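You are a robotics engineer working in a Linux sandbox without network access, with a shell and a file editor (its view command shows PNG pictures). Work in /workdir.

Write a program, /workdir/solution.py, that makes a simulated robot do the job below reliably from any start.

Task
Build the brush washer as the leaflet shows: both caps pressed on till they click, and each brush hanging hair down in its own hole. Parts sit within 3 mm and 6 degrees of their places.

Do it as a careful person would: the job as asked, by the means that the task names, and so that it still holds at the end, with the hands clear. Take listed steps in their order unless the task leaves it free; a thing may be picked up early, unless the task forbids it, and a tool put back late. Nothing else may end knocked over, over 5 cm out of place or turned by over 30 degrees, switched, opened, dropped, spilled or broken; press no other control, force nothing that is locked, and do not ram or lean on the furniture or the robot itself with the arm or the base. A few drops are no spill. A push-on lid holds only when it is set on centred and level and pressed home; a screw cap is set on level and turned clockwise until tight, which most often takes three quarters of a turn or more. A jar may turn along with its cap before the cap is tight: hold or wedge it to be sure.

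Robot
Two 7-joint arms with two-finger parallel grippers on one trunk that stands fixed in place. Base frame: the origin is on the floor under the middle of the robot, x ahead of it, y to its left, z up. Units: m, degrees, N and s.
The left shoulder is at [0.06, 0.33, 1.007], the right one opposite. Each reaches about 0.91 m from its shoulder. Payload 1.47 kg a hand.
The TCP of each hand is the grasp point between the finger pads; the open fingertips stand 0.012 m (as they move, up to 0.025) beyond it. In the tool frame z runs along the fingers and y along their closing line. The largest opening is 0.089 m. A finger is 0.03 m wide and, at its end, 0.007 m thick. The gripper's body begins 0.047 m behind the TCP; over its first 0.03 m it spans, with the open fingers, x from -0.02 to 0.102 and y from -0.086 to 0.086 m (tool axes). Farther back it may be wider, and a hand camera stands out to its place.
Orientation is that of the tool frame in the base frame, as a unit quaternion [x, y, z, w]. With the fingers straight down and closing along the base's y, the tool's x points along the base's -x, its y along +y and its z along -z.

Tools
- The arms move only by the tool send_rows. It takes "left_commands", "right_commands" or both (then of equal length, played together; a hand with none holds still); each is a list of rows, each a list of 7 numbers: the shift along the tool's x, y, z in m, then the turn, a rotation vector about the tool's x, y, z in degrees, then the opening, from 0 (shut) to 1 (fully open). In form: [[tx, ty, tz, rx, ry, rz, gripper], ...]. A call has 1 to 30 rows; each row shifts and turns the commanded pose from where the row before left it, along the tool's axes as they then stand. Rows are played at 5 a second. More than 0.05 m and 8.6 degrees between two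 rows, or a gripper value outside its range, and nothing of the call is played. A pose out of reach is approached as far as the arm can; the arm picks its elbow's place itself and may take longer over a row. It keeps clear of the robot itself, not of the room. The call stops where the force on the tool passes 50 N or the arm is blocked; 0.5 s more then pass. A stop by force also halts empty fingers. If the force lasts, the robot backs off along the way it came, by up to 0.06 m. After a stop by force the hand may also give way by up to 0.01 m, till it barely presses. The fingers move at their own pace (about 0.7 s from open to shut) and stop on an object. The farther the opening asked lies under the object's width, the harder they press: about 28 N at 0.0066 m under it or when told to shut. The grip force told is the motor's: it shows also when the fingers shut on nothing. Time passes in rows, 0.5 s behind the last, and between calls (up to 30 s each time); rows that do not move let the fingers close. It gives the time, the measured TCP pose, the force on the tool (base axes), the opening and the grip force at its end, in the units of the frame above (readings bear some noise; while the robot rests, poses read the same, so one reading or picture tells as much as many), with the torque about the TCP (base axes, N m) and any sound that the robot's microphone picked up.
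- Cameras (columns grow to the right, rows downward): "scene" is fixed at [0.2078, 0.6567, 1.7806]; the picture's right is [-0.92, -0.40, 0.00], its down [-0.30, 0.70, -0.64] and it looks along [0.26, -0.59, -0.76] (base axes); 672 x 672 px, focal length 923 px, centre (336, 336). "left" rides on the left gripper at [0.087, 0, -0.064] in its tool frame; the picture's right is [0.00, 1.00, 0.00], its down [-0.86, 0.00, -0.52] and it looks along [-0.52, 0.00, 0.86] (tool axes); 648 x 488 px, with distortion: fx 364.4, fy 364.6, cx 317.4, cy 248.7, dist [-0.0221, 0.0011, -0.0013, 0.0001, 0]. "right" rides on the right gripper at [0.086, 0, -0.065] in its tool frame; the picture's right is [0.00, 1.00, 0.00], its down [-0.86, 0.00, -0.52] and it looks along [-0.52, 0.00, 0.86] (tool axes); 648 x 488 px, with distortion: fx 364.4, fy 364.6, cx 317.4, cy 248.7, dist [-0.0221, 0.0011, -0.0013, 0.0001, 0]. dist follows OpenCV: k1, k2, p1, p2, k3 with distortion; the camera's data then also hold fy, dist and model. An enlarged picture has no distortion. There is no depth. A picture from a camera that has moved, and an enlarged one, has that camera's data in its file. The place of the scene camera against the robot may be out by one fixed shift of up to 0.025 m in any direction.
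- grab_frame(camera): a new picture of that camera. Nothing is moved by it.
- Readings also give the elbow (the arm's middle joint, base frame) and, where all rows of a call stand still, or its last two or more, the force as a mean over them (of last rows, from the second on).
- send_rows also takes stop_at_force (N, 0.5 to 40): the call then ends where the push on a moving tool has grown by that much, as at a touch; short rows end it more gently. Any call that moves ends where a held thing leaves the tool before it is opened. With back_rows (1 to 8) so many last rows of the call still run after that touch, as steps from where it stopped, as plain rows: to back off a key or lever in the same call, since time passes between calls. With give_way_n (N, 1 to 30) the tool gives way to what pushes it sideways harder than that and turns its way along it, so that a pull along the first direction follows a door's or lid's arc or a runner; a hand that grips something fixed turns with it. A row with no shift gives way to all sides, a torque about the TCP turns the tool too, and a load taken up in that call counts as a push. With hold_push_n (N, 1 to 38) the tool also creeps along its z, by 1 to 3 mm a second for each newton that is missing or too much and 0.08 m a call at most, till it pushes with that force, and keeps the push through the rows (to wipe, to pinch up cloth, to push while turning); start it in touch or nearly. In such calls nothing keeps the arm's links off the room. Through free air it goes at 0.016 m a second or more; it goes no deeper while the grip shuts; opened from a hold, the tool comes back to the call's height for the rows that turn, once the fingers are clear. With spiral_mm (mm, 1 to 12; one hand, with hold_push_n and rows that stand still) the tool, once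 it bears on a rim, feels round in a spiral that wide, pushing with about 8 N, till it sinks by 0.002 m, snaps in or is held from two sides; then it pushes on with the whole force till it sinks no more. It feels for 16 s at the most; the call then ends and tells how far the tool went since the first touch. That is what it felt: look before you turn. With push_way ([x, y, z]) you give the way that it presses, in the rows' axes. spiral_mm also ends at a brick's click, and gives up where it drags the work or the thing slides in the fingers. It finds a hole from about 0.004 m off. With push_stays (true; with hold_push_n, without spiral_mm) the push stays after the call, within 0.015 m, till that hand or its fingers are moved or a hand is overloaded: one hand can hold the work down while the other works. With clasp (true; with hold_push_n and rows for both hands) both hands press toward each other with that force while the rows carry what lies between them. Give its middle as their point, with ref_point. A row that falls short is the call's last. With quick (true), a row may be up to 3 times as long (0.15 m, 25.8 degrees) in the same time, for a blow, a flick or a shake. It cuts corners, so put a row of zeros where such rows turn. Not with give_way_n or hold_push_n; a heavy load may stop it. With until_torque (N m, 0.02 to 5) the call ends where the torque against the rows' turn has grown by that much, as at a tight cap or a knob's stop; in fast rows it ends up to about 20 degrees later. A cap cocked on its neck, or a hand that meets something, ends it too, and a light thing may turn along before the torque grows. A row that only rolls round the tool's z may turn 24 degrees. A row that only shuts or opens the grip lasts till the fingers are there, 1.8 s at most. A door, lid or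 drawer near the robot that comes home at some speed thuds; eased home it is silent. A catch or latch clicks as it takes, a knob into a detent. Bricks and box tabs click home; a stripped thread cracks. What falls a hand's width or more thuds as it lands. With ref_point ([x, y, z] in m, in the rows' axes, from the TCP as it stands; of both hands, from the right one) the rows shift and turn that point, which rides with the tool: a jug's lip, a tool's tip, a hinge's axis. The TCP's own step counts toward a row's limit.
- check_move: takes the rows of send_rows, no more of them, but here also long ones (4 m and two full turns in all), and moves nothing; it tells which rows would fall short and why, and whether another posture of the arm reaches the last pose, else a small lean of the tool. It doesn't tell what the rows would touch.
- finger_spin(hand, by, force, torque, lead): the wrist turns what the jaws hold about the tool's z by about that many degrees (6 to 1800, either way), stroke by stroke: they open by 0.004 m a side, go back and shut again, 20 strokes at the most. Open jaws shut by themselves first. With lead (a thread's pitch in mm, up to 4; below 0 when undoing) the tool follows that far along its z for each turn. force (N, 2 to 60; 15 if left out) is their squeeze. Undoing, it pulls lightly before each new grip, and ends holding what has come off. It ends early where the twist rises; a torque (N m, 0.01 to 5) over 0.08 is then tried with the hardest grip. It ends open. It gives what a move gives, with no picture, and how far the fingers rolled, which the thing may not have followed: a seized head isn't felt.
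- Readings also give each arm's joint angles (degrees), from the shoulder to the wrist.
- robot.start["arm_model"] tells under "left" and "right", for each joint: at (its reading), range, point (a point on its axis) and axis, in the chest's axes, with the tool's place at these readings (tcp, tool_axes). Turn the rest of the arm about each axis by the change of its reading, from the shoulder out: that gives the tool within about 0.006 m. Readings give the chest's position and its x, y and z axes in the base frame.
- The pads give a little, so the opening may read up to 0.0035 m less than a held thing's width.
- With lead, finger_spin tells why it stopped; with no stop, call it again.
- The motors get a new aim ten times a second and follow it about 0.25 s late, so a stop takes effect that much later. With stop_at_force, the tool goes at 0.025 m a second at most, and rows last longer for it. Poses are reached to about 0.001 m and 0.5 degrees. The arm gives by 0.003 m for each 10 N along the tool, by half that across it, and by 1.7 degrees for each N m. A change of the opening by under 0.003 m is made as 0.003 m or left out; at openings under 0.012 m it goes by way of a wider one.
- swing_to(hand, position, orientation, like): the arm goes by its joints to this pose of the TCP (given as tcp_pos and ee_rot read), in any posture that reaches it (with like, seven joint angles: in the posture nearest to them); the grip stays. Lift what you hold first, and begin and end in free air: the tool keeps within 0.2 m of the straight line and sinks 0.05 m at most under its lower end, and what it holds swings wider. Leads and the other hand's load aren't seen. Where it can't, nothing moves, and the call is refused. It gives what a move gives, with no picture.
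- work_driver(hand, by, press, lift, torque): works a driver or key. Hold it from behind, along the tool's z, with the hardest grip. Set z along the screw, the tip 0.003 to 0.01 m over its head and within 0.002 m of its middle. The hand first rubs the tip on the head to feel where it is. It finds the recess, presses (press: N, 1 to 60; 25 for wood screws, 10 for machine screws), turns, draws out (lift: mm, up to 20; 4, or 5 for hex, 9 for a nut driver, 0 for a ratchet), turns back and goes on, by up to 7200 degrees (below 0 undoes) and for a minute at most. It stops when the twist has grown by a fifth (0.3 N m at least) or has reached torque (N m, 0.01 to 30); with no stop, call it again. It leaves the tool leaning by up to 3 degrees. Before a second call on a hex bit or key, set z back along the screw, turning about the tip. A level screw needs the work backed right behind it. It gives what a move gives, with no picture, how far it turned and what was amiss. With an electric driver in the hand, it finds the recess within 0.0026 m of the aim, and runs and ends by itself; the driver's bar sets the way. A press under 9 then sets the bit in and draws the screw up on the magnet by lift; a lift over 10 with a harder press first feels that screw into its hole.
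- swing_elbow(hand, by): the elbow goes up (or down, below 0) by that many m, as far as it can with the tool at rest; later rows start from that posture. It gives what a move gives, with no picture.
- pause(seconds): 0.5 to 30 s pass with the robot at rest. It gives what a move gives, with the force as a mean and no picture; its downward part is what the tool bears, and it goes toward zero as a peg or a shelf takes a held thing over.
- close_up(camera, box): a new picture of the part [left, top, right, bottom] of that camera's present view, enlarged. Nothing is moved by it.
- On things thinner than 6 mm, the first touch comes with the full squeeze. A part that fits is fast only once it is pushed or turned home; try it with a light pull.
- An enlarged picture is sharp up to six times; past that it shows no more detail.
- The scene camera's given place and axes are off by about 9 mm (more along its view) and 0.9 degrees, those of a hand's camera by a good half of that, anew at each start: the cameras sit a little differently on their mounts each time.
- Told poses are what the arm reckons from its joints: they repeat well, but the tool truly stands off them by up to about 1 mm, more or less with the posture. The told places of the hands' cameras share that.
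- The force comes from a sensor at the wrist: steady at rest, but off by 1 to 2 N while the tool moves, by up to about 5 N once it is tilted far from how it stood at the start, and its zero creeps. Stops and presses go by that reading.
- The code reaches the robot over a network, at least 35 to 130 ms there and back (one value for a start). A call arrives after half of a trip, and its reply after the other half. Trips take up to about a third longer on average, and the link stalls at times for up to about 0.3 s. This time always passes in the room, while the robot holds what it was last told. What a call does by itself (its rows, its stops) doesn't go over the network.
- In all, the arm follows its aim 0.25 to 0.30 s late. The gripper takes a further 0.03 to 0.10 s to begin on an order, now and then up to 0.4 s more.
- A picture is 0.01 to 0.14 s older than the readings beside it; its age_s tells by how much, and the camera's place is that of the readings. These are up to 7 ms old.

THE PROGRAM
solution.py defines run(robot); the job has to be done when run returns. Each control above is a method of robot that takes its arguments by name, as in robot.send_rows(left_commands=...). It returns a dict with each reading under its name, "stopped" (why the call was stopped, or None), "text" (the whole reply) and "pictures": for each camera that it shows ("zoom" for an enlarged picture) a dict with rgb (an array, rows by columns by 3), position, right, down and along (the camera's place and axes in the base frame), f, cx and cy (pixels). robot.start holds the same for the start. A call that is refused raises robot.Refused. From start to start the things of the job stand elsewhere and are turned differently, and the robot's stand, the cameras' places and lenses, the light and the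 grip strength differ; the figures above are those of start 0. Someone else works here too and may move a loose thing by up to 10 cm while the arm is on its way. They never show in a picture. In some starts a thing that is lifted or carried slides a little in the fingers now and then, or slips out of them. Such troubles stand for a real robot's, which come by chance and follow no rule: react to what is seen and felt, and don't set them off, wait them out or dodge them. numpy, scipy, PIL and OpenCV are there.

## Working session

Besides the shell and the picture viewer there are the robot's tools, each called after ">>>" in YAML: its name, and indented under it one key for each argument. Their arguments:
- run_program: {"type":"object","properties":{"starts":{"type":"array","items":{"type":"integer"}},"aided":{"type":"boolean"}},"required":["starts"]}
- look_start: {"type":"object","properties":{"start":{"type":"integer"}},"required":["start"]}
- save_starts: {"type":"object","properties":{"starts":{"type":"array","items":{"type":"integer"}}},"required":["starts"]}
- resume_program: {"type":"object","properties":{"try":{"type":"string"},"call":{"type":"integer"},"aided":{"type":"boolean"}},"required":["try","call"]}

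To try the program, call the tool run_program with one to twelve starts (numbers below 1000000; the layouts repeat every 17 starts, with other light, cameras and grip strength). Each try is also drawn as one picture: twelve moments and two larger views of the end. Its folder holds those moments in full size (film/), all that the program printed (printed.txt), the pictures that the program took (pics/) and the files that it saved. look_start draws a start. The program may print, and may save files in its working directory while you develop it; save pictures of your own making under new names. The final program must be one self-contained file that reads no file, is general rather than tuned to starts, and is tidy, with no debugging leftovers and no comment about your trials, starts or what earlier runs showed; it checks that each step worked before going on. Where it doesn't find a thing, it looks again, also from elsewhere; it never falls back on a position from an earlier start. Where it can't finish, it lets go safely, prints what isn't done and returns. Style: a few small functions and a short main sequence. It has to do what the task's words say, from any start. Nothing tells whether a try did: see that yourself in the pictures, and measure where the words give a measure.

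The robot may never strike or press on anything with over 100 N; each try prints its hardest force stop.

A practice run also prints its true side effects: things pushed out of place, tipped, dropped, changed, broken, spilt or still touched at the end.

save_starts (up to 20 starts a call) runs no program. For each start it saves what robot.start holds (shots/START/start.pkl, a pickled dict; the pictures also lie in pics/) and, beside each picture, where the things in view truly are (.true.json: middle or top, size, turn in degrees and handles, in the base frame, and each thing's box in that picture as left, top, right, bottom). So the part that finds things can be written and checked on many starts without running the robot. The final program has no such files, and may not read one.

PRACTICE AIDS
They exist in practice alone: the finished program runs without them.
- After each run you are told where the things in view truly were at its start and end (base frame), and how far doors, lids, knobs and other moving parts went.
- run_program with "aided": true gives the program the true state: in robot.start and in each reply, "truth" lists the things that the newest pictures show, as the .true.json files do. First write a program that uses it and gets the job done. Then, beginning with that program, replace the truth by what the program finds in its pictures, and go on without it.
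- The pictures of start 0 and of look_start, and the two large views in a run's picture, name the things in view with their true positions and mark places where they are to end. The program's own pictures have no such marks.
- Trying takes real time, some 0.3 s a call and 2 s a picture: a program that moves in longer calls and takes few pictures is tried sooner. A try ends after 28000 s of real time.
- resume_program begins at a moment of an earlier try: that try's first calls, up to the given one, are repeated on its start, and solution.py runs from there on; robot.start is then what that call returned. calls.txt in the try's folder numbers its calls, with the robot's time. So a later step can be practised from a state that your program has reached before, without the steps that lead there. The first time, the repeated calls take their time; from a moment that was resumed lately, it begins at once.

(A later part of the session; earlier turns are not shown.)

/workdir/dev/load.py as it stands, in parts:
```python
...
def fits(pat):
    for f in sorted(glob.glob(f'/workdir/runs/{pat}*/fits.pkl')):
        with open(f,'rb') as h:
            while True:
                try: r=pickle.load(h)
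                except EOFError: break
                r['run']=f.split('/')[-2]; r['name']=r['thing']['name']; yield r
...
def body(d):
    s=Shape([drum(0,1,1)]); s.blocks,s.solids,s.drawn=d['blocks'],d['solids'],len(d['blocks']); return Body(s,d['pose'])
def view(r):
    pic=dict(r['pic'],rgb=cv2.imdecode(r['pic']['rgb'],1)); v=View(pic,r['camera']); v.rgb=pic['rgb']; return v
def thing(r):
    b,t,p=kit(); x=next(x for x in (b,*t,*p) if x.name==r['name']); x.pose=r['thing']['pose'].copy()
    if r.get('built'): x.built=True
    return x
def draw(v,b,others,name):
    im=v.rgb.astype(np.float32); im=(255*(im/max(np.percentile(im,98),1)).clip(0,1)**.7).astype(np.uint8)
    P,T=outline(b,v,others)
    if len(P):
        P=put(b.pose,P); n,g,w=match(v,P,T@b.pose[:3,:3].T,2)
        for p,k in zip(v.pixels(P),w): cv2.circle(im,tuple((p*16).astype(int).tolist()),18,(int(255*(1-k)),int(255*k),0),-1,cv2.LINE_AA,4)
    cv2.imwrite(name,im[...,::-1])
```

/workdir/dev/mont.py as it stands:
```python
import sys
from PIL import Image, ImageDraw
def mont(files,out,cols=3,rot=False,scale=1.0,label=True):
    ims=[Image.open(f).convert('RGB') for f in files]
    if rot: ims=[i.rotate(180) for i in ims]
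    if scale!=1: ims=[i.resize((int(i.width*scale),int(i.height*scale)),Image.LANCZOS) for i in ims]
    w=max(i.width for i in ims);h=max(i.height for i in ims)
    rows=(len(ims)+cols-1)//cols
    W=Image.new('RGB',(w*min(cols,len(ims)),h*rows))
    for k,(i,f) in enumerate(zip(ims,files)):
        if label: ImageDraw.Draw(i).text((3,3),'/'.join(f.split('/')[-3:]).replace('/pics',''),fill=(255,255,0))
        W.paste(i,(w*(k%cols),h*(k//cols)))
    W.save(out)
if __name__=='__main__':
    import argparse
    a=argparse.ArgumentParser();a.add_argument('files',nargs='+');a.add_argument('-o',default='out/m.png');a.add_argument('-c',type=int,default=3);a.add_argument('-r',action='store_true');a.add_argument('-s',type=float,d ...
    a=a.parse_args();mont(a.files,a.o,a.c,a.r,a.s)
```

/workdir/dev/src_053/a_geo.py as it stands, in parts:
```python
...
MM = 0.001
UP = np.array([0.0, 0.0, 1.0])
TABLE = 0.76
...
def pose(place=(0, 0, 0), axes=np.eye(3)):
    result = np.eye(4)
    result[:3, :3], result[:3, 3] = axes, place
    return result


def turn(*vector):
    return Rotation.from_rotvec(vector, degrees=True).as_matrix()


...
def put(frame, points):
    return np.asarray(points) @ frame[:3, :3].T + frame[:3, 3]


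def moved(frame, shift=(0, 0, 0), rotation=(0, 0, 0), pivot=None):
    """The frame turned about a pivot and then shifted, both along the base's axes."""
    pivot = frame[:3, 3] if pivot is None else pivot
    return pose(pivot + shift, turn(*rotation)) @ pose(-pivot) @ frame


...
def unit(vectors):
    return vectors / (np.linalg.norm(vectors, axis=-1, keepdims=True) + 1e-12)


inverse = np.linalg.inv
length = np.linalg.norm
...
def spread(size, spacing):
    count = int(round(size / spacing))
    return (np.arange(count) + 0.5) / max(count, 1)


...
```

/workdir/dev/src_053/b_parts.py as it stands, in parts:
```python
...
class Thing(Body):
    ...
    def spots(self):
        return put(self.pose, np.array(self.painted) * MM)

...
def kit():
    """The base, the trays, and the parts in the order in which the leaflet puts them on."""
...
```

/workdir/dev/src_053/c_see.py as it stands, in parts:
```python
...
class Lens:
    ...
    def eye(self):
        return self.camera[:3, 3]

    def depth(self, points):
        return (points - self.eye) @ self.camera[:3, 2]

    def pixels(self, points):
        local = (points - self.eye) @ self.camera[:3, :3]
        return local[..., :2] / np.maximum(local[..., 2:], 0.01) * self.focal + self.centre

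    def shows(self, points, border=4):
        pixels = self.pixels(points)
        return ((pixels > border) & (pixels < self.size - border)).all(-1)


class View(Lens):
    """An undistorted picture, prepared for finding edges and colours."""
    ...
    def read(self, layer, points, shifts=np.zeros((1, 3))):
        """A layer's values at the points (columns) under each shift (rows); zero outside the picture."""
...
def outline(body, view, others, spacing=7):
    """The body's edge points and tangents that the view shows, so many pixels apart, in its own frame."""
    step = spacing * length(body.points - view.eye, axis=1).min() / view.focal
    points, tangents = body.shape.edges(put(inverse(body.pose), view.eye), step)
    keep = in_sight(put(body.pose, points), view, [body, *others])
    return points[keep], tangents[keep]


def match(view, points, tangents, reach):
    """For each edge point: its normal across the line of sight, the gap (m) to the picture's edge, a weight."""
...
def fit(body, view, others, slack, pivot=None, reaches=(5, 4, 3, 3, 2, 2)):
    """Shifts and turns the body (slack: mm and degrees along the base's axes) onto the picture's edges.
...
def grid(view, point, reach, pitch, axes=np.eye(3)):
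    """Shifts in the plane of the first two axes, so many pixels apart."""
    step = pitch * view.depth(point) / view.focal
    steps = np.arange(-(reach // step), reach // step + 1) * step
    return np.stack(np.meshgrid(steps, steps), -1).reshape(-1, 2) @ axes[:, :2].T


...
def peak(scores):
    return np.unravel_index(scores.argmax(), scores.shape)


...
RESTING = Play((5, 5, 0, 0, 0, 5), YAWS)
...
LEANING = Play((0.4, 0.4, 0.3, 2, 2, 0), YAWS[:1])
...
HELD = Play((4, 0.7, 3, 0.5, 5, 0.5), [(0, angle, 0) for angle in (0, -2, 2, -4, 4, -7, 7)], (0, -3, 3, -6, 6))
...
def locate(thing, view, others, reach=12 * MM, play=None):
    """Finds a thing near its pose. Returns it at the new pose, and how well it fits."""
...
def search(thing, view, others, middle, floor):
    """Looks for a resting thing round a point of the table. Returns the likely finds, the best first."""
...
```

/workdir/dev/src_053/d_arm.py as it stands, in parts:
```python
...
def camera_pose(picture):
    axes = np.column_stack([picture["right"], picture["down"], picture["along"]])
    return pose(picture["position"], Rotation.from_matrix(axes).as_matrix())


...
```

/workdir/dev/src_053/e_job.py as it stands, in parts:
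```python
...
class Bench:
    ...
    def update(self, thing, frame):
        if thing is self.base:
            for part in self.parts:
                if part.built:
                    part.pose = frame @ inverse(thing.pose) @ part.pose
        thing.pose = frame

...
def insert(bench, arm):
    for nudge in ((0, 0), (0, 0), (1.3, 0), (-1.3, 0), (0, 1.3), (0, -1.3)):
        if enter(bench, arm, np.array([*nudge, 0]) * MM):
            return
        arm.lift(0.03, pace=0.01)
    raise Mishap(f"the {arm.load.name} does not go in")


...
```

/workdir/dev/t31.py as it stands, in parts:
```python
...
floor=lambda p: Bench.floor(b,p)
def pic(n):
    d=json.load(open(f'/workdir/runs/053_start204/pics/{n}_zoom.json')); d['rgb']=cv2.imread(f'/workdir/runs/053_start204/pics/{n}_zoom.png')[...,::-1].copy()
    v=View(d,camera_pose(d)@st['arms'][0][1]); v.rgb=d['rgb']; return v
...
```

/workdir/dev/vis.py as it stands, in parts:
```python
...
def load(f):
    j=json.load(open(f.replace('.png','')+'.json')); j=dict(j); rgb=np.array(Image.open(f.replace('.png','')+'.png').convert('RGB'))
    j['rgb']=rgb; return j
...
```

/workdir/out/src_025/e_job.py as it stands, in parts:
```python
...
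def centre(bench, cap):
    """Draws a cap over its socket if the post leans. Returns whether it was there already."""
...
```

```bash
cd /workdir; cat > dev/t32.py <<'EOF'
from t31 import *
for n in (362,364,366,368,372,377,381,383,387,392,396,398,402,406):
    v=pic(n); res=[]
    if v.shows(C+np.array([[0,.075,0],[0,-.075,0]])).all():
        for yaw in (83,263):
          for dx in (0,.006):
            g=replace(post,pose=pose((0,0,0),turn(0,0,yaw)@turn(0,90,0))); g.pose=moved(g.pose,C+(dx,0,0)-g.middle)
            f,s=locate(g,v,others); res.append((s,f)); print(n,yaw,dx,f.middle*1e3,f.pose[:3,2].round(2).tolist(),round(s,2))
        s,f=max(res,key=itemgetter(0)); draw(v,f,others,f'/workdir/out/p{n}.png')
    else: print(n,'not in view')
EOF
rm -f out/p*.png; cd dev; python3 t32.py; cd ..; python3 dev/mont.py out/p3*.png -c 3 -s 0.8 -o out/a.png
```

```text
362 not in view
364 not in view
366 not in view
368 83 0 [681.  191.1 771. ] [0.09, 1.0, 0.0] 0.14
368 83 0.006 [681.  191.1 771. ] [0.09, 1.0, 0.0] 0.14
368 263 0 [681.4 195.6 771. ] [-0.09, -1.0, -0.0] 0.34
368 263 0.006 [681.4 195.6 771. ] [-0.09, -1.0, -0.0] 0.34
372 83 0 [680.9 201.1 771. ] [0.06, 1.0, -0.0] 0.19
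372 83 0.006 [680.9 201.  771. ] [0.06, 1.0, -0.0] 0.18
372 263 0 [678.9 195.2 771. ] [-0.01, -1.0, 0.0] 0.28
372 263 0.006 [678.8 195.5 771. ] [-0.01, -1.0, 0.0] 0.29
377 83 0 [680.7 195.2 771. ] [0.08, 1.0, 0.0] 0.24
377 83 0.006 [681.2 195.3 771. ] [0.07, 1.0, -0.0] 0.21
377 263 0 [682.1 195.6 771. ] [-0.06, -1.0, -0.0] 0.34
377 263 0.006 [681.6 195.7 771. ] [-0.07, -1.0, -0.0] 0.36
381 not in view
383 83 0 [681.3 190.8 771. ] [0.08, 1.0, 0.0] 0.11
383 83 0.006 [681.2 190.6 771. ] [0.09, 1.0, 0.0] 0.11
383 263 0 [681.6 195.3 771. ] [-0.09, -1.0, -0.0] 0.37
383 263 0.006 [681.6 195.3 771. ] [-0.09, -1.0, -0.0] 0.37
387 83 0 [681.  200.3 771. ] [0.06, 1.0, -0.0] 0.17
387 83 0.006 [681.  200.3 771. ] [0.06, 1.0, -0.0] 0.18
387 263 0 [680.6 194.9 771. ] [-0.06, -1.0, -0.0] 0.21
387 263 0.006 [680.6 194.9 771. ] [-0.06, -1.0, -0.0] 0.21
392 83 0 [681.9 195.2 771. ] [0.06, 1.0, 0.0] 0.23
392 83 0.006 [681.6 195.  771. ] [0.06, 1.0, 0.0] 0.2
392 263 0 [682.  195.3 771. ] [-0.06, -1.0, -0.0] 0.32
392 263 0.006 [681.6 195.5 771. ] [-0.07, -1.0, -0.0] 0.35
396 83 0 [681.4 191.9 771. ] [0.08, 1.0, 0.0] 0.15
396 83 0.006 [681.4 191.9 771. ] [0.09, 1.0, 0.0] 0.15
396 263 0 [681.6 195.6 771. ] [-0.09, -1.0, -0.0] 0.34
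396 263 0.006 [681.6 195.6 771. ] [-0.09, -1.0, -0.0] 0.34
398 83 0 [681.3 191.9 771. ] [0.08, 1.0, 0.0] 0.13
398 83 0.006 [681.1 191.8 771. ] [0.09, 1.0, -0.0] 0.13
398 263 0 [681.5 195.6 771. ] [-0.09, -1.0, -0.0] 0.35
398 263 0.006 [681.5 195.6 771. ] [-0.09, -1.0, -0.0] 0.36
402 83 0 [681.1 200.1 771. ] [0.06, 1.0, -0.0] 0.18
402 83 0.006 [681.2 200.1 771. ] [0.06, 1.0, -0.0] 0.19
402 263 0 [680.6 194.9 771. ] [-0.06, -1.0, -0.0] 0.22
402 263 0.006 [680.6 194.9 771. ] [-0.06, -1.0, -0.0] 0.22
406 83 0 [681.3 194.9 771. ] [0.06, 1.0, 0.0] 0.17
406 83 0.006 [681.4 195.1 771. ] [0.06, 1.0, 0.0] 0.17
406 263 0 [681.8 195.4 771. ] [-0.06, -1.0, -0.0] 0.28
406 263 0.006 [681.3 195.4 771. ] [-0.07, -1.0, -0.0] 0.31
```

View /workdir/out/a.png

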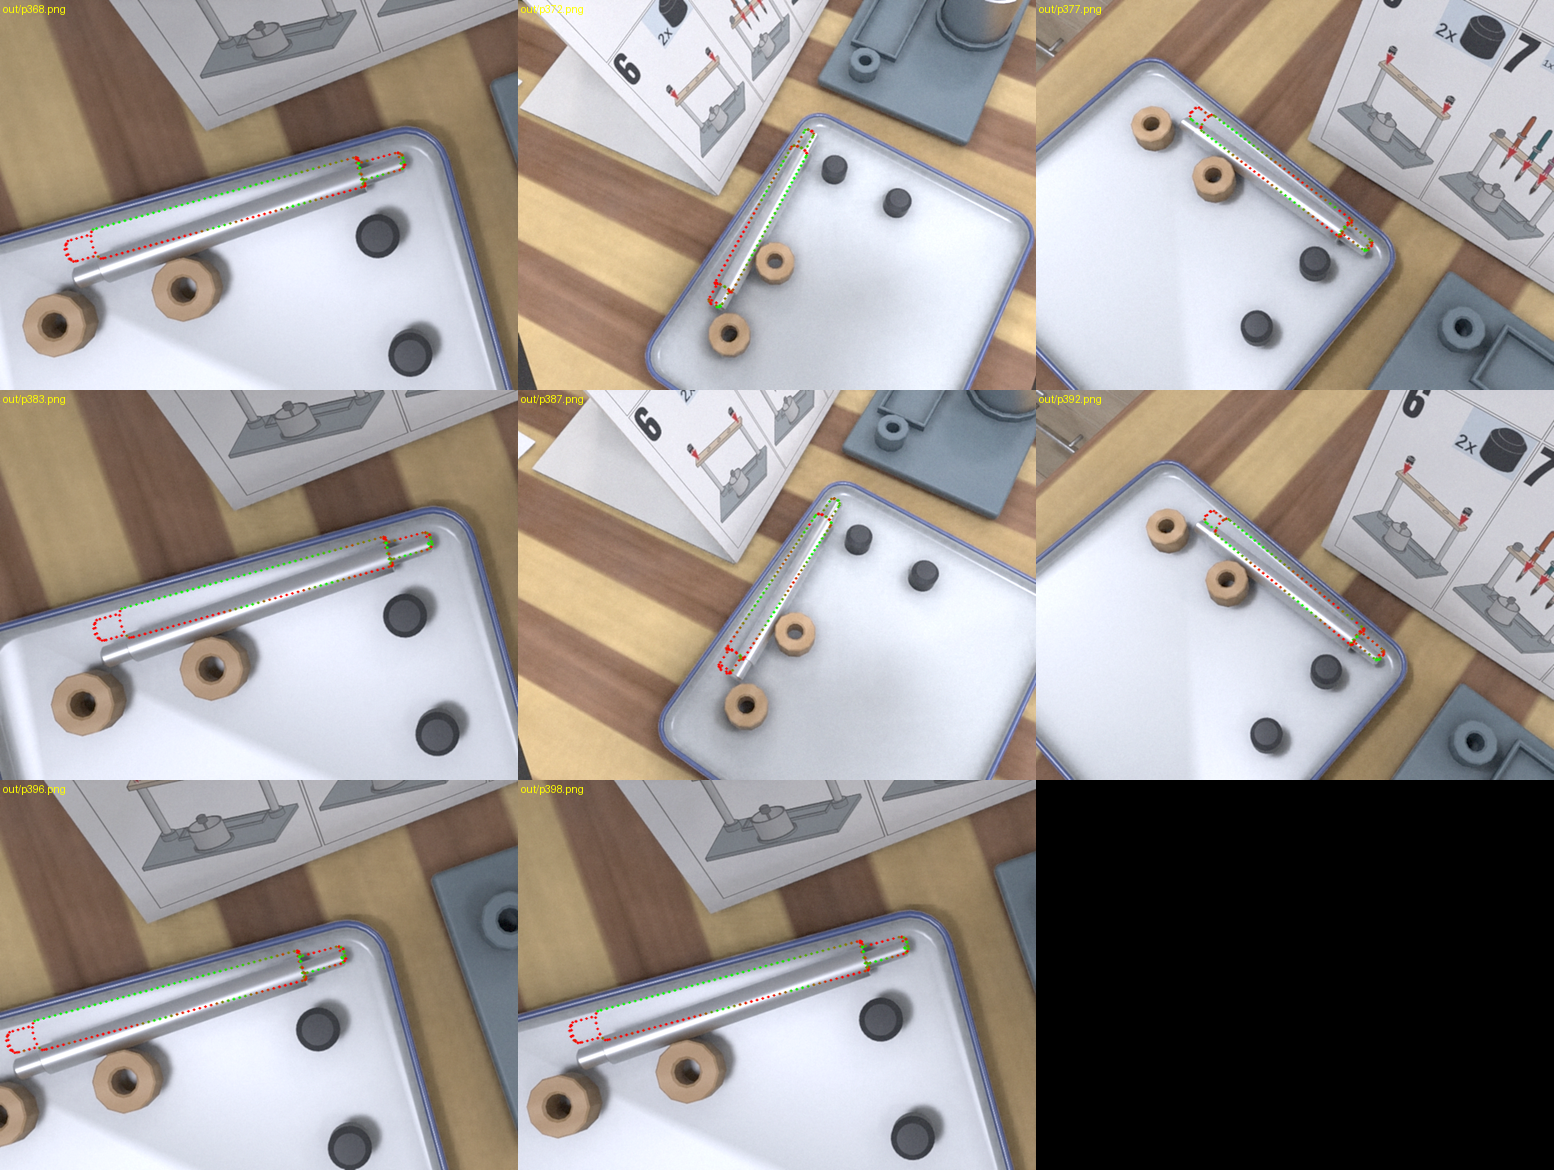

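```bash
cd /workdir; cat > dev/t33.py <<'EOF'
from t31 import *
import copy
def blank(v,things,r=.004):
    mask=np.zeros(v.shade.shape[:2],np.uint8)
    for t in things:
        P=t.points; P=P[v.shows(P,0)]
        for p,d in zip(v.pixels(P),v.depth(P)): cv2.circle(mask,tuple(p.round().astype(int).tolist()),int(round(r*v.focal/d)),1,-1)
    return mask
for n in (334,413,368,372,377):
    v=pic(n); res=[]
    for yaw in (267,269,271):
      for dx in (-.001,0,.001):
        g=replace(post,pose=pose((0,0,0),turn(0,0,yaw)@turn(0,90,0))); g.pose=moved(g.pose,C+(dx,0,0)-g.middle)
        s=fit(g,v,others,RESTING.slack,g.middle); res.append((s,g))
    s,f=max(res,key=itemgetter(0)); print(n,f.middle*1e3,f.pose[:3,2].round(2).tolist(),round(s,2),np.round([r[0] for r in res],2).tolist())
    m=blank(v,others); v.rgb=np.where(m[...,None]>0,(v.rgb*.5+[60,0,60]).astype(np.uint8),v.rgb); draw(v,f,others,f'/workdir/out/p{n}.png')
EOF
rm -f out/p*.png; cd dev; python3 t33.py; cd ..; python3 dev/mont.py out/p[34]*.png -c 3 -s 0.8 -o out/a.png
```

```text
334 [674.3 196.7 771. ] [-0.02, -1.0, 0.0] 0.36 [0.36, 0.36, 0.36, 0.36, 0.36, 0.36, 0.35, 0.36, 0.36]
413 [674.7 196.4 771. ] [-0.02, -1.0, -0.0] 0.55 [0.55, 0.55, 0.55, 0.55, 0.55, 0.55, 0.32, 0.53, 0.45]
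368 [674.4 195.9 771. ] [-0.02, -1.0, -0.0] 0.61 [0.28, 0.6, 0.61, 0.6, 0.6, 0.6, 0.23, 0.33, 0.55]
372 [674.5 195.8 771. ] [-0.02, -1.0, -0.0] 0.51 [0.37, 0.3, 0.36, 0.51, 0.51, 0.51, 0.32, 0.37, 0.41]
377 [674.6 195.7 771. ] [-0.02, -1.0, -0.0] 0.58 [0.46, 0.47, 0.58, 0.47, 0.58, 0.58, 0.3, 0.36, 0.36]
```

View /workdir/out/a.png

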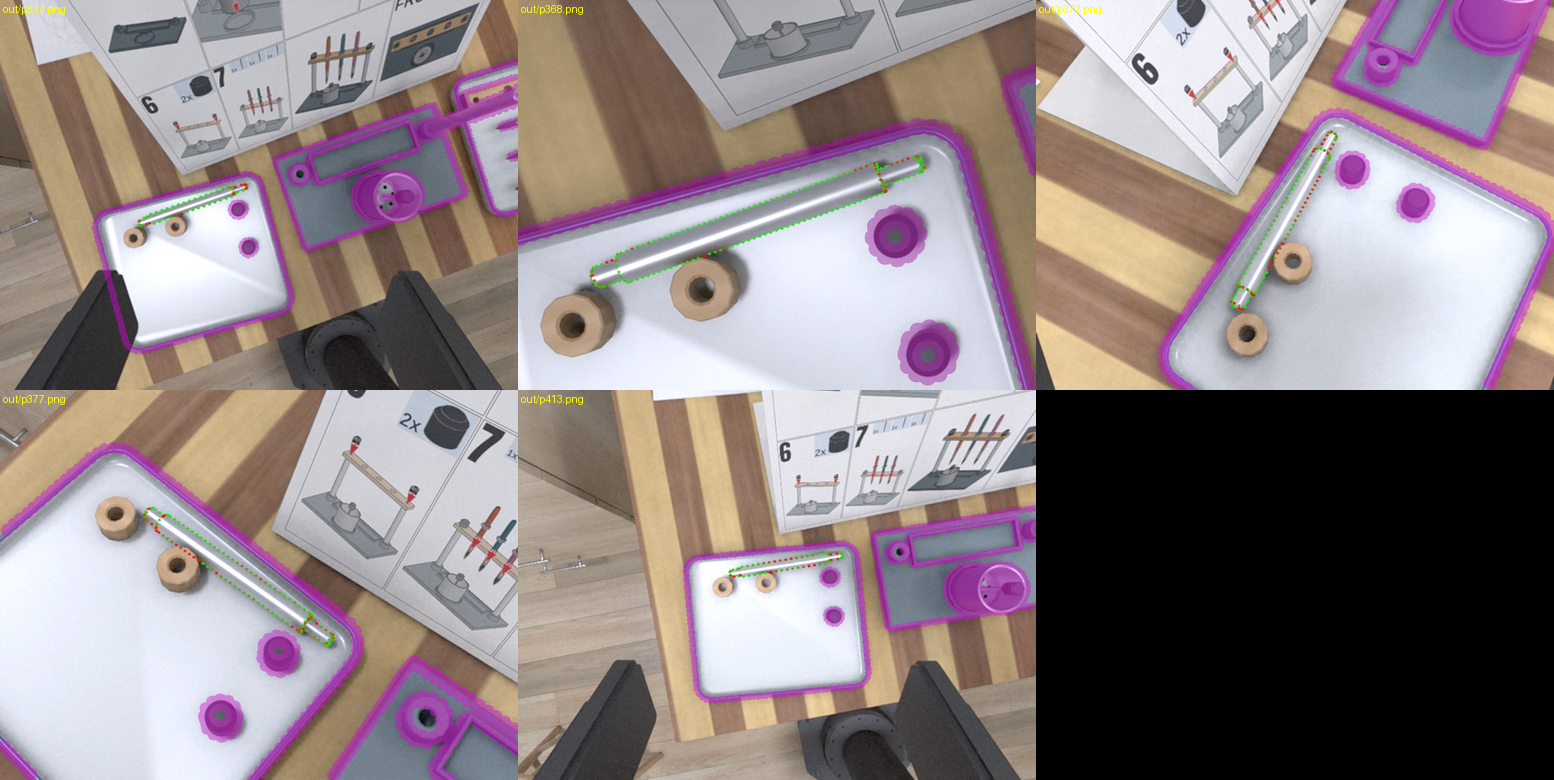

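```bash
cd /workdir; cat > dev/t34.py <<'EOF'
"""dataset of wide views with a fallen part"""
import sys; sys.path.insert(0,'/workdir/dev'); from load import *
import json,os
data=[]
for log in sorted(glob.glob('/workdir/runs/0[3-5]*/log2.txt')):
    run=os.path.dirname(log); L=open(log).read().split('\n')
    if not any('slipped' in l for l in L) or not os.path.exists(run+'/fits.pkl'): continue
    F=list(fits(run.split('/')[-1])); F=[r for r in F if r['run']==run.split('/')[-1]]
    wide=[]
    for j in sorted(glob.glob(run+'/pics/*_zoom.json'),key=lambda f:int(f.split('/')[-1].split('_')[0])):
        d=json.load(open(j))
        if d['f']<400: wide.append((j,d))
    name=None; cnt=0
    for l in L:
        m=re.search(r'MISHAP the (.*) slipped',l)
        if m: name=m.group(1); cnt=0
        if 'PLAN' in l and 'DROP' not in l: name=None
        m=re.match(r'\[(\d+) \d+s\]   search '+str(name)+' ',l)
        if m and cnt<2:
            n=int(m.group(1)); r=next((r for r in F if n<r['n']<=n+2 and r['name']==name and r.get('truth')),None)
            if not r: continue
            c=[(j,d) for j,d in wide if length(np.array(d['position'])-r['pic']['position'])<.0006 and length(np.array(d['along'])-r['pic']['along'])<.01]
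            if not c: continue
            T=[t for t in r['truth'] if t['name'].endswith(NM.get(name,name))]
            known=[centre(name,o['pose']) for o in r['others'] if o['name']==name]
            T=[t for t in T if all(length(t['centre']-k)>.01 for k in known)]
            if len(T)!=1: continue
            j,d=c[-1] if cnt else c[0]; cnt+=1
            data.append(dict(run=run.split('/')[-1],n=n,name=name,file=j,camera=camera_pose(d)@inverse(camera_pose(r['pic']))@r['camera'],others=r['others'],C=np.array(T[0]['centre']),tilt=T[0]['tilt']))
pickle.dump(data,open('/workdir/out/wide.pkl','wb')); print(len(data))
import collections; print(collections.Counter(d['name'] for d in data))
EOF
python3 dev/t34.py; nproc
```

```text
63
Counter({'post': 14, 'sieve': 13, 'pot': 12, 'rail': 11, 'cap': 4, 'orange brush': 4, 'pink brush': 3, 'teal brush': 2})
2
```

```bash
cd /workdir; cat > dev/t35.py <<'EOF'
import sys; sys.path.insert(0,'/workdir/dev'); from load import *
import json
def damp(v,things,k,r):
    mask=np.ones(v.shade.shape[:2],np.float32)
    for t in things:
        P=t.points; P=P[v.shows(P,0)]
        for p,d in zip(v.pixels(P),v.depth(P)): cv2.circle(mask,tuple(p.round().astype(int).tolist()),int(round(r*v.focal/d)),k,-1)
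    return mask[...,None]
data=pickle.load(open('/workdir/out/wide.pkl','rb'))
import t31
for n in (334,413): data.append(dict(run='053_204',n=n,name='post',v=t31.pic(n),things=t31.others,C=t31.C,tilt=90))
K=[(1,.004),(.3,.004),(0,.004),(.3,.003)]; tot=np.zeros(len(K))
for d in data[int(sys.argv[1])::2]:
    b,t,p=kit(); A=[b,*t,*p]; x=next(x for x in A if x.name==d['name']); x.fallen=True
    if 'v' in d: v,things,hand=d['v'],d['things'],[]
    else:
        pic=json.load(open(d['file'])); pic['rgb']=cv2.imread(d['file'].replace('json','png'))[...,::-1].copy(); v=View(pic,d['camera'])
        things=[replace(next(a for a in A if a.name==o['name']),pose=o['pose']) for o in d['others'] if o['name']!='hand']; hand=[body(o) for o in d['others'] if o['name']=='hand']
    class B: pass
    B.base=next(t for t in things if t.name=='base'); B.trays=[t for t in things if t.name=='tray']
    spot=v.eye+v.camera[:3,2]*(TABLE-v.eye[2])/v.camera[2,2]; g0=v.grain; out=[]
    for i,(k,r) in enumerate(K):
        v.grain=g0*damp(v,things,k,r); G=search(x,v,hand+things,spot,lambda p:Bench.floor(B,p))
        e=[length((centre(d['name'],g.pose)-d['C'])[:2]) for g in G]; ok=[i for i,a in enumerate(e) if a<.006]
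        out.append(f"{ok[0] if ok else '-'}/{len(G)}({min(e,default=1)*1e3:.0f})"); tot[i]+=bool(ok)
    print(d['run'],d['n'],d['name'],d['tilt'],f"off {length((d['C']-spot)[:2])*1e3:.0f}",*out,flush=True)
print(tot)
EOF
cd dev; (OMP_NUM_THREADS=1 python3 t35.py 0 > ../out/a0.txt 2>&1 &); OMP_NUM_THREADS=1 python3 t35.py 1 > ../out/a1.txt 2>&1; sleep 20; cat ../out/a[01].txt | sort
```

```text
036_start124 156 pot 0 off 65 0/8(1) 0/10(1) 0/7(1) 0/10(1)
037_start135 281 rail 0 off 7 0/5(0) 0/5(0) 0/5(0) 0/5(0)
037_start135 352 cap 149 off 57 0/7(1) 0/10(1) 0/10(1) 0/10(1)
037_start135 396 cap 149 off 46 0/10(1) 0/9(1) 0/8(1) 0/10(1)
037_start136 135 pot 0 off 5 0/7(1) 0/10(1) 0/10(1) 0/10(1)
037_start136 468 orange brush 97 off 88 0/10(1) 0/10(1) 0/9(1) 0/10(1)
037_start137 500 pink brush 90 off 96 0/10(1) 0/10(1) 0/10(1) 0/10(1)
037_start139 207 sieve 116 off 81 -/10(7) -/10(29) -/10(29) -/10(29)
037_start139 221 sieve 116 off 34 -/10(13) -/10(36) -/10(36) -/10(28)
037_start140 504 pink brush 85 off 81 0/10(1) 0/10(1) 0/10(1) 0/10(1)
037_start141 190 sieve 31 off 11 1/10(1) 1/10(1) 1/10(1) 1/10(1)
037_start141 206 sieve 31 off 81 5/10(1) 2/10(1) -/10(13) 2/10(3)
037_start142 208 sieve 116 off 70 -/9(130) -/10(179) -/10(131) -/10(179)
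037_start142 218 sieve 116 off 67 -/10(104) -/10(28) -/10(28) -/10(28)
037_start143 289 rail 5 off 16 0/3(1) 0/6(1) 0/5(1) 0/6(1)
037_start144 234 post 97 off 87 2/10(4) 1/10(4) 1/10(4) 1/10(4)
037_start144 274 post 97 off 80 0/10(4) 0/10(4) 0/10(4) 0/10(4)
038_start145 273 rail 0 off 7 0/5(1) 0/4(1) 0/4(1) 0/3(1)
038_start145 464 orange brush 97 off 102 0/10(1) 0/10(1) 0/10(1) 0/10(1)
038_start146 199 sieve 105 off 70 -/10(32) 6/10(4) 7/10(4) 7/10(4)
038_start146 223 sieve 105 off 65 -/10(93) -/10(99) -/10(99) -/10(99)
038_start148 175 pot 0 off 50 0/9(2) 0/8(2) 0/7(2) 0/8(2)
038_start148 308 post 89 off 94 1/10(4) 0/10(4) 0/10(4) 0/10(4)
038_start148 660 pink brush 94 off 117 0/10(1) 0/10(1) 0/10(1) 0/10(1)
038_start149 289 rail 7 off 9 0/3(1) 0/3(1) 0/4(1) 0/3(1)
038_start150 210 sieve 105 off 126 -/10(58) -/10(56) -/10(56) -/10(56)
038_start150 244 sieve 105 off 131 1/10(1) 0/10(1) 0/10(1) 0/10(1)
038_start151 177 pot 90 off 59 0/6(2) -/5(21) -/5(21) 0/5(2)
038_start151 207 pot 90 off 34 1/10(1) 1/9(1) 0/9(1) 1/9(1)
038_start152 454 orange brush 90 off 97 0/10(1) 0/10(1) 0/10(1) 0/10(1)
038_start152 472 orange brush 90 off 77 -/10(11) -/8(13) -/8(12) -/8(13)
040_start159 299 pot 13 off 60 -/10(6) -/10(6) -/10(6) -/10(6)
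040_start160 156 pot 0 off 6 0/10(1) 0/9(1) 0/10(1) 0/9(1)
040_start161 223 post 0 off 3 0/10(1) 0/8(4) 0/8(4) 0/8(4)
040_start162 216 post 85 off 99 -/10(56) -/10(56) -/10(56) -/10(56)
040_start162 382 rail 3 off 17 0/5(1) 0/5(1) 0/5(1) 0/5(1)
040_start163 179 pot 0 off 19 0/10(2) 0/10(2) 0/10(2) 0/10(2)
040_start164 241 post 0 off 6 0/10(3) 0/8(2) 0/7(2) 0/8(1)
040_start165 179 pot 0 off 7 0/9(1) 0/9(1) 0/9(1) 0/10(1)
040_start166 335 rail 45 off 23 -/4(17) -/2(17) -/2(17) -/3(21)
040_start166 349 rail 45 off 60 1/2(3) 1/3(3) 1/2(3) 1/2(3)
042_start167 274 sieve 116 off 81 -/10(7) -/10(25) -/10(25) -/10(16)
042_start167 308 sieve 116 off 129 -/10(16) -/10(20) -/10(19) -/10(19)
042_start168 205 pot 0 off 56 0/10(0) 0/6(0) 0/8(0) 0/6(0)
046_start187 246 post 90 off 78 0/10(3) 0/10(1) 0/10(5) 0/10(3)
046_start187 548 post 95 off 119 0/10(2) 0/10(2) 0/10(2) 0/10(2)
046_start188 229 post 0 off 7 0/10(1) 0/10(1) 0/10(1) 0/10(1)
051_start189 224 post 88 off 102 1/10(0) 0/10(0) 0/10(0) 0/10(0)
051_start189 494 rail 180 off 38 0/5(2) 0/4(2) 0/4(2) 0/4(2)
051_start189 536 rail 180 off 4 0/6(1) 0/7(1) 0/7(1) 0/7(1)
051_start190 243 post 0 off 0 0/10(1) 0/10(3) 0/10(3) 0/10(1)
051_start190 418 cap 86 off 80 0/6(2) -/10(53) -/10(53) -/10(53)
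051_start191 240 post 90 off 97 1/10(4) 1/10(4) 1/10(4) 1/10(4)
051_start191 258 post 90 off 81 0/10(3) 0/10(3) 0/10(3) 0/10(3)
051_start192 165 pot 0 off 13 0/6(1) 0/6(1) 0/6(1) 0/6(1)
051_start192 261 sieve 0 off 9 0/10(1) 0/10(1) 0/10(1) 0/10(1)
051_start193 333 rail 90 off 16 -/6(104) -/6(104) -/6(104) -/5(104)
051_start193 349 rail 90 off 75 -/3(104) -/4(104) -/4(104) -/4(104)
051_start194 180 pot 0 off 24 0/8(1) 0/7(1) 0/8(1) 0/7(1)
051_start194 354 post 91 off 19 0/10(1) 2/10(1) 1/10(1) 2/10(1)
051_start194 761 teal brush 90 off 43 3/6(5) 2/6(5) 2/6(5) 3/6(5)
051_start194 816 teal brush 90 off 95 2/10(1) 2/10(1) 2/10(1) 2/10(1)
051_start195 531 cap 0 off 15 0/10(1) 0/8(1) 0/8(1) 0/8(1)
053_204 334 post 90 off 84 -/10(8) -/10(18) -/10(18) -/10(13)
053_204 413 post 90 off 39 -/10(21) -/10(16) -/10(35) -/10(16)
[23. 22. 21. 23.]
[25. 25. 25. 25.]
```

```bash
cd /workdir; cat > dev/bal.py <<'EOF'
from load import *
POW=[0]
def scan(thing, view, others, frames, shifts, paint=None):
    points, tangents = outline(thing, view, others)
    if POW[0] and len(points):
        way = unit(view.pixels(put(thing.pose, points + tangents * 1e-4)) - view.pixels(put(thing.pose, points)))
        rare = np.cumsum(((way @ way.T) ** 8).sum(1) ** -POW[0])
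        keep, w = np.unique(np.searchsorted(rare, spread(120, 1) * rare[-1]), return_counts=True)
        points, tangents = points[keep], tangents[keep]; w = w / 120
    else:
        points, tangents = (values[::len(values) // 120 + 1] for values in (points, tangents)); w = np.ones(len(points)) / max(len(points), 1)
    scores = np.zeros((len(frames), len(shifts)))
    for score, frame in zip(scores, frames):
        score[:] = 1 if paint is None else view.read(paint, replace(thing, pose=frame).spots, shifts).mean(1)
        score[score < 0.6] = 0
        u, v = unit(view.pixels(put(frame, points + tangents * 1e-4)) - view.pixels(put(frame, points))).T
        grain = view.read(view.grain, put(frame, points), shifts[score > 0])
        score[score > 0] *= np.tensordot(grain, np.float32([(v * v - u * u) * w, -2 * u * v * w]).T)
    return scores
S.scan = scan
EOF
sed -e 's/^import json$/import json,bal/' -e 's/^K=.*; tot/K=[(0,0),(.5,0),(1,0)]; tot/' -e 's/v.grain=g0\*damp(v,things,k,r);/bal.POW[0]=k;/' dev/t35.py > dev/t36.py
cat > dev/t37.py <<'EOF'
from t31 import *
import bal
for k in (0,.5,1):
  bal.POW[0]=k
  for n in (368,383,396,372,377):
    v=pic(n); out=[]
    for yaw,c in ((264.3,(681.7,196.4)),(265,(680.4,183.5)),(269,(674,195))):
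        g=replace(post,pose=pose((0,0,0),turn(0,0,yaw)@turn(0,90,0))); g.pose=moved(g.pose,np.r_[c,771]*MM-g.middle)
        f,s=locate(g,v,others); out.append(f'{(f.middle-C)[:2]*1e3} {s:.2f}')
    print(k,n,*out)
EOF
cd dev; python3 t37.py; (OMP_NUM_THREADS=1 python3 t36.py 0 > ../out/a0.txt 2>&1 &); OMP_NUM_THREADS=1 python3 t36.py 1 > ../out/a1.txt 2>&1; sleep 20; cat ../out/a[01].txt | sort | grep -vE " 0/[0-9]+\([0-9]\) 0/[0-9]+\([0-9]\) 0/[0-9]+\([0-9]\)$"
```

```text
0 368 [7.4 0.6] 0.35 [7.4 0.6] 0.35 [0.4 1. ] 0.61
0 383 [7.6 0.3] 0.37 [7.6 0.3] 0.37 [0.6 0.7] 0.60
0 396 [7.6 0.6] 0.34 [7.6 0.6] 0.34 [0.6 1.1] 0.55
0 372 [4.9 0.5] 0.29 [4.9 0.4] 0.29 [5.1 0.3] 0.27
0 377 [7.8 0.7] 0.34 [6.7 0.6] 0.35 [8.1 0.6] 0.34
0.5 368 [7.4 0.6] 0.35 [0.4 1. ] 0.60 [0.4 1. ] 0.61
0.5 383 [7.6 0.2] 0.37 [0.6 0.7] 0.60 [0.6 0.7] 0.60
0.5 396 [7.6 0.6] 0.34 [7.6 0.6] 0.34 [0.6 1.1] 0.55
0.5 372 [4.9 0.5] 0.29 [  6.4 -17.7] 0.19 [0.5 0.8] 0.51
0.5 377 [6.4 0.4] 0.43 [  4.9 -19.3] 0.25 [7.9 0.7] 0.33
1 368 [0.4 1. ] 0.60 [ 10.4 -23.7] 0.26 [0.4 1. ] 0.61
1 383 [7.6 0.2] 0.37 [0.6 0.7] 0.60 [0.6 0.7] 0.60
1 396 [7.5 0.6] 0.34 [7.6 0.6] 0.34 [0.6 1.1] 0.55
1 372 [6.5 0.7] 0.27 [  6.4 -17.6] 0.21 [0.5 0.8] 0.51
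1 377 [6.5 0.4] 0.41 [  4.9 -19.3] 0.25 [5.2 0.5] 0.38
037_start139 207 sieve 116 off 81 -/10(7) -/10(7) 9/10(1)
037_start139 221 sieve 116 off 34 -/10(13) -/10(10) 2/10(2)
037_start141 190 sieve 31 off 11 1/10(1) 1/10(1) 0/10(1)
037_start141 206 sieve 31 off 81 5/10(1) 4/10(1) 2/10(1)
037_start142 208 sieve 116 off 70 -/9(130) -/10(13) 5/10(1)
037_start142 218 sieve 116 off 67 -/10(104) -/10(70) 3/10(2)
037_start144 234 post 97 off 87 2/10(4) 3/10(4) -/10(28)
037_start144 274 post 97 off 80 0/10(4) 0/10(4) -/10(78)
038_start146 199 sieve 105 off 70 -/10(32) 3/10(1) 1/10(1)
038_start146 223 sieve 105 off 65 -/10(93) 2/10(2) 4/10(2)
038_start148 308 post 89 off 94 1/10(4) 3/10(4) -/10(78)
038_start150 210 sieve 105 off 126 -/10(58) -/10(58) -/10(57)
038_start150 244 sieve 105 off 131 1/10(1) 1/10(1) 2/10(2)
038_start151 207 pot 90 off 34 1/10(1) 0/10(1) 0/7(1)
038_start152 472 orange brush 90 off 77 -/10(11) -/8(14) -/8(14)
040_start159 299 pot 13 off 60 -/10(6) 0/10(4) -/10(6)
040_start162 216 post 85 off 99 -/10(56) -/10(56) -/10(55)
040_start166 335 rail 45 off 23 -/4(17) -/5(17) -/6(10)
040_start166 349 rail 45 off 60 1/2(3) 1/3(3) -/2(18)
042_start167 274 sieve 116 off 81 -/10(7) -/10(8) -/10(11)
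042_start167 308 sieve 116 off 129 -/10(16) -/10(20) -/10(6)
046_start187 246 post 90 off 78 0/10(3) 0/10(3) -/10(27)
046_start187 548 post 95 off 119 0/10(2) 0/10(2) -/10(50)
051_start189 224 post 88 off 102 1/10(0) 2/10(3) -/10(31)
051_start190 418 cap 86 off 80 0/6(2) 2/8(2) -/7(43)
051_start191 240 post 90 off 97 1/10(4) 0/10(4) 1/10(4)
051_start191 258 post 90 off 81 0/10(3) 0/10(3) -/10(24)
051_start193 333 rail 90 off 16 -/6(104) -/6(104) -/5(90)
051_start193 349 rail 90 off 75 -/3(104) -/2(104) -/4(100)
051_start194 354 post 91 off 19 0/10(1) -/10(66) -/10(35)
051_start194 761 teal brush 90 off 43 3/6(5) 2/5(5) 0/6(1)
051_start194 816 teal brush 90 off 95 2/10(1) 2/10(1) 2/10(1)
053_204 334 post 90 off 84 -/10(8) -/10(13) -/10(18)
053_204 413 post 90 off 39 -/10(21) -/10(26) -/10(26)
[23. 24. 20.]
[25. 26. 24.]
```

```bash
cd /workdir; cat > dev/multi.py <<'EOF'
from load import *
OPT=dict(tries=1,gap=2,yaws=None)
def snap(thing, view, others, reach, play):
    pivot, plane = (10 * MM * UP, view.camera[:3, :3]) if play is HELD else (thing.spots[0], np.eye(3))
    shifts = grid(view, thing.spots[0], reach, 2.5, plane)
    many = thing.fallen and play is RESTING
    turns = OPT['yaws'] if many and OPT['yaws'] else play.turns
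    frames = [moved(thing.pose, 0, turned, pivot) for turned in turns]
    scores = scan(thing, view, others, frames, shifts) * (1 - 0.1 * length(shifts, axis=1) / reach)
    trials = []
    for _ in range(OPT['tries'] if many else 1):
        row, best = peak(scores)
        if OPT['gap']: scores[row, length(shifts - shifts[best], axis=1) < OPT['gap'] * MM] = -1
        else: scores[row] = -1
        frame, piv = moved(frames[row], shifts[best]), pivot + shifts[best]
        if play is LEANING:
            frame, piv = moved(thing.pose, 0, np.degrees(np.cross(UP, shifts[best]) / 0.15)), thing.pose[:3, 3]
        t = replace(thing, pose=frame); trials.append((t, fit(t, view, others, play.slack, piv)))
    return max(trials, key=itemgetter(1))
S.snap = snap
W=[(0,0,a) for a in np.arange(-6,6.1,1.5)]
EOF
cat > dev/t37.py <<'EOF'
from t31 import *
import multi
for o in (dict(tries=5,gap=0,yaws=None),dict(tries=9,gap=0,yaws=multi.W),dict(tries=10,gap=8,yaws=multi.W),dict(tries=20,gap=6,yaws=multi.W)):
  multi.OPT.update(o); t=time.time()
  for n in (368,383,396,372,377):
    v=pic(n); out=[]
    for yaw,c in ((264.3,(681.7,196.4)),(265,(680.4,183.5)),(269,(674,195))):
        g=replace(post,pose=pose((0,0,0),turn(0,0,yaw)@turn(0,90,0))); g.pose=moved(g.pose,np.r_[c,771]*MM-g.middle)
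        f,s=locate(g,v,others); out.append(f'{(f.middle-C)[:2]*1e3} {s:.2f}')
    print(o['tries'],n,*out)
  print('  ',round((time.time()-t)/15,2),'s')
EOF
cd dev; OMP_NUM_THREADS=1 python3 t37.py
```

```text
5 368 [0.4 1. ] 0.60 [0.4 1. ] 0.59 [0.4 1. ] 0.61
5 383 [0.6 0.7] 0.59 [0.6 0.7] 0.59 [0.6 0.7] 0.60
5 396 [0.6 1.1] 0.54 [0.6 1.1] 0.54 [0.6 1.1] 0.55
5 372 [6.5 0.7] 0.27 [5.1 0.9] 0.35 [3.4 0.9] 0.39
5 377 [6.5 0.4] 0.41 [6.4 0.3] 0.42 [-0.7  0.8] 0.46
   0.15 s
9 368 [0.4 1. ] 0.60 [0.4 1. ] 0.60 [0.4 1. ] 0.61
9 383 [0.6 0.7] 0.60 [0.6 0.7] 0.60 [0.6 0.7] 0.60
9 396 [0.6 1.1] 0.55 [0.6 1. ] 0.55 [0.6 1.1] 0.55
9 372 [3.2 0.8] 0.42 [3.2 0.9] 0.40 [3.4 0.9] 0.39
9 377 [6.5 0.4] 0.41 [6.4 0.3] 0.42 [6.5 0.4] 0.41
   0.25 s
10 368 [0.4 1. ] 0.60 [0.4 1. ] 0.60 [0.4 1. ] 0.61
10 383 [0.6 0.7] 0.60 [0.6 0.7] 0.60 [0.6 0.7] 0.60
10 396 [0.6 1.1] 0.55 [0.6 1. ] 0.55 [0.6 1.1] 0.55
10 372 [3.2 0.8] 0.42 [3.2 0.9] 0.40 [3.4 0.9] 0.39
10 377 [6.5 0.4] 0.41 [6.4 0.3] 0.42 [6.5 0.4] 0.41
   0.27 s
20 368 [0.4 1. ] 0.60 [0.4 1. ] 0.60 [0.4 1. ] 0.61
20 383 [0.6 0.7] 0.60 [0.6 0.7] 0.60 [0.6 0.7] 0.60
20 396 [0.6 1.1] 0.55 [0.6 1. ] 0.55 [0.6 1.1] 0.55
20 372 [3.2 0.8] 0.42 [3.2 0.9] 0.40 [3.4 0.9] 0.39
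20 377 [-0.7  0.8] 0.45 [-0.7  0.8] 0.46 [-0.7  0.8] 0.46
   0.5 s
```

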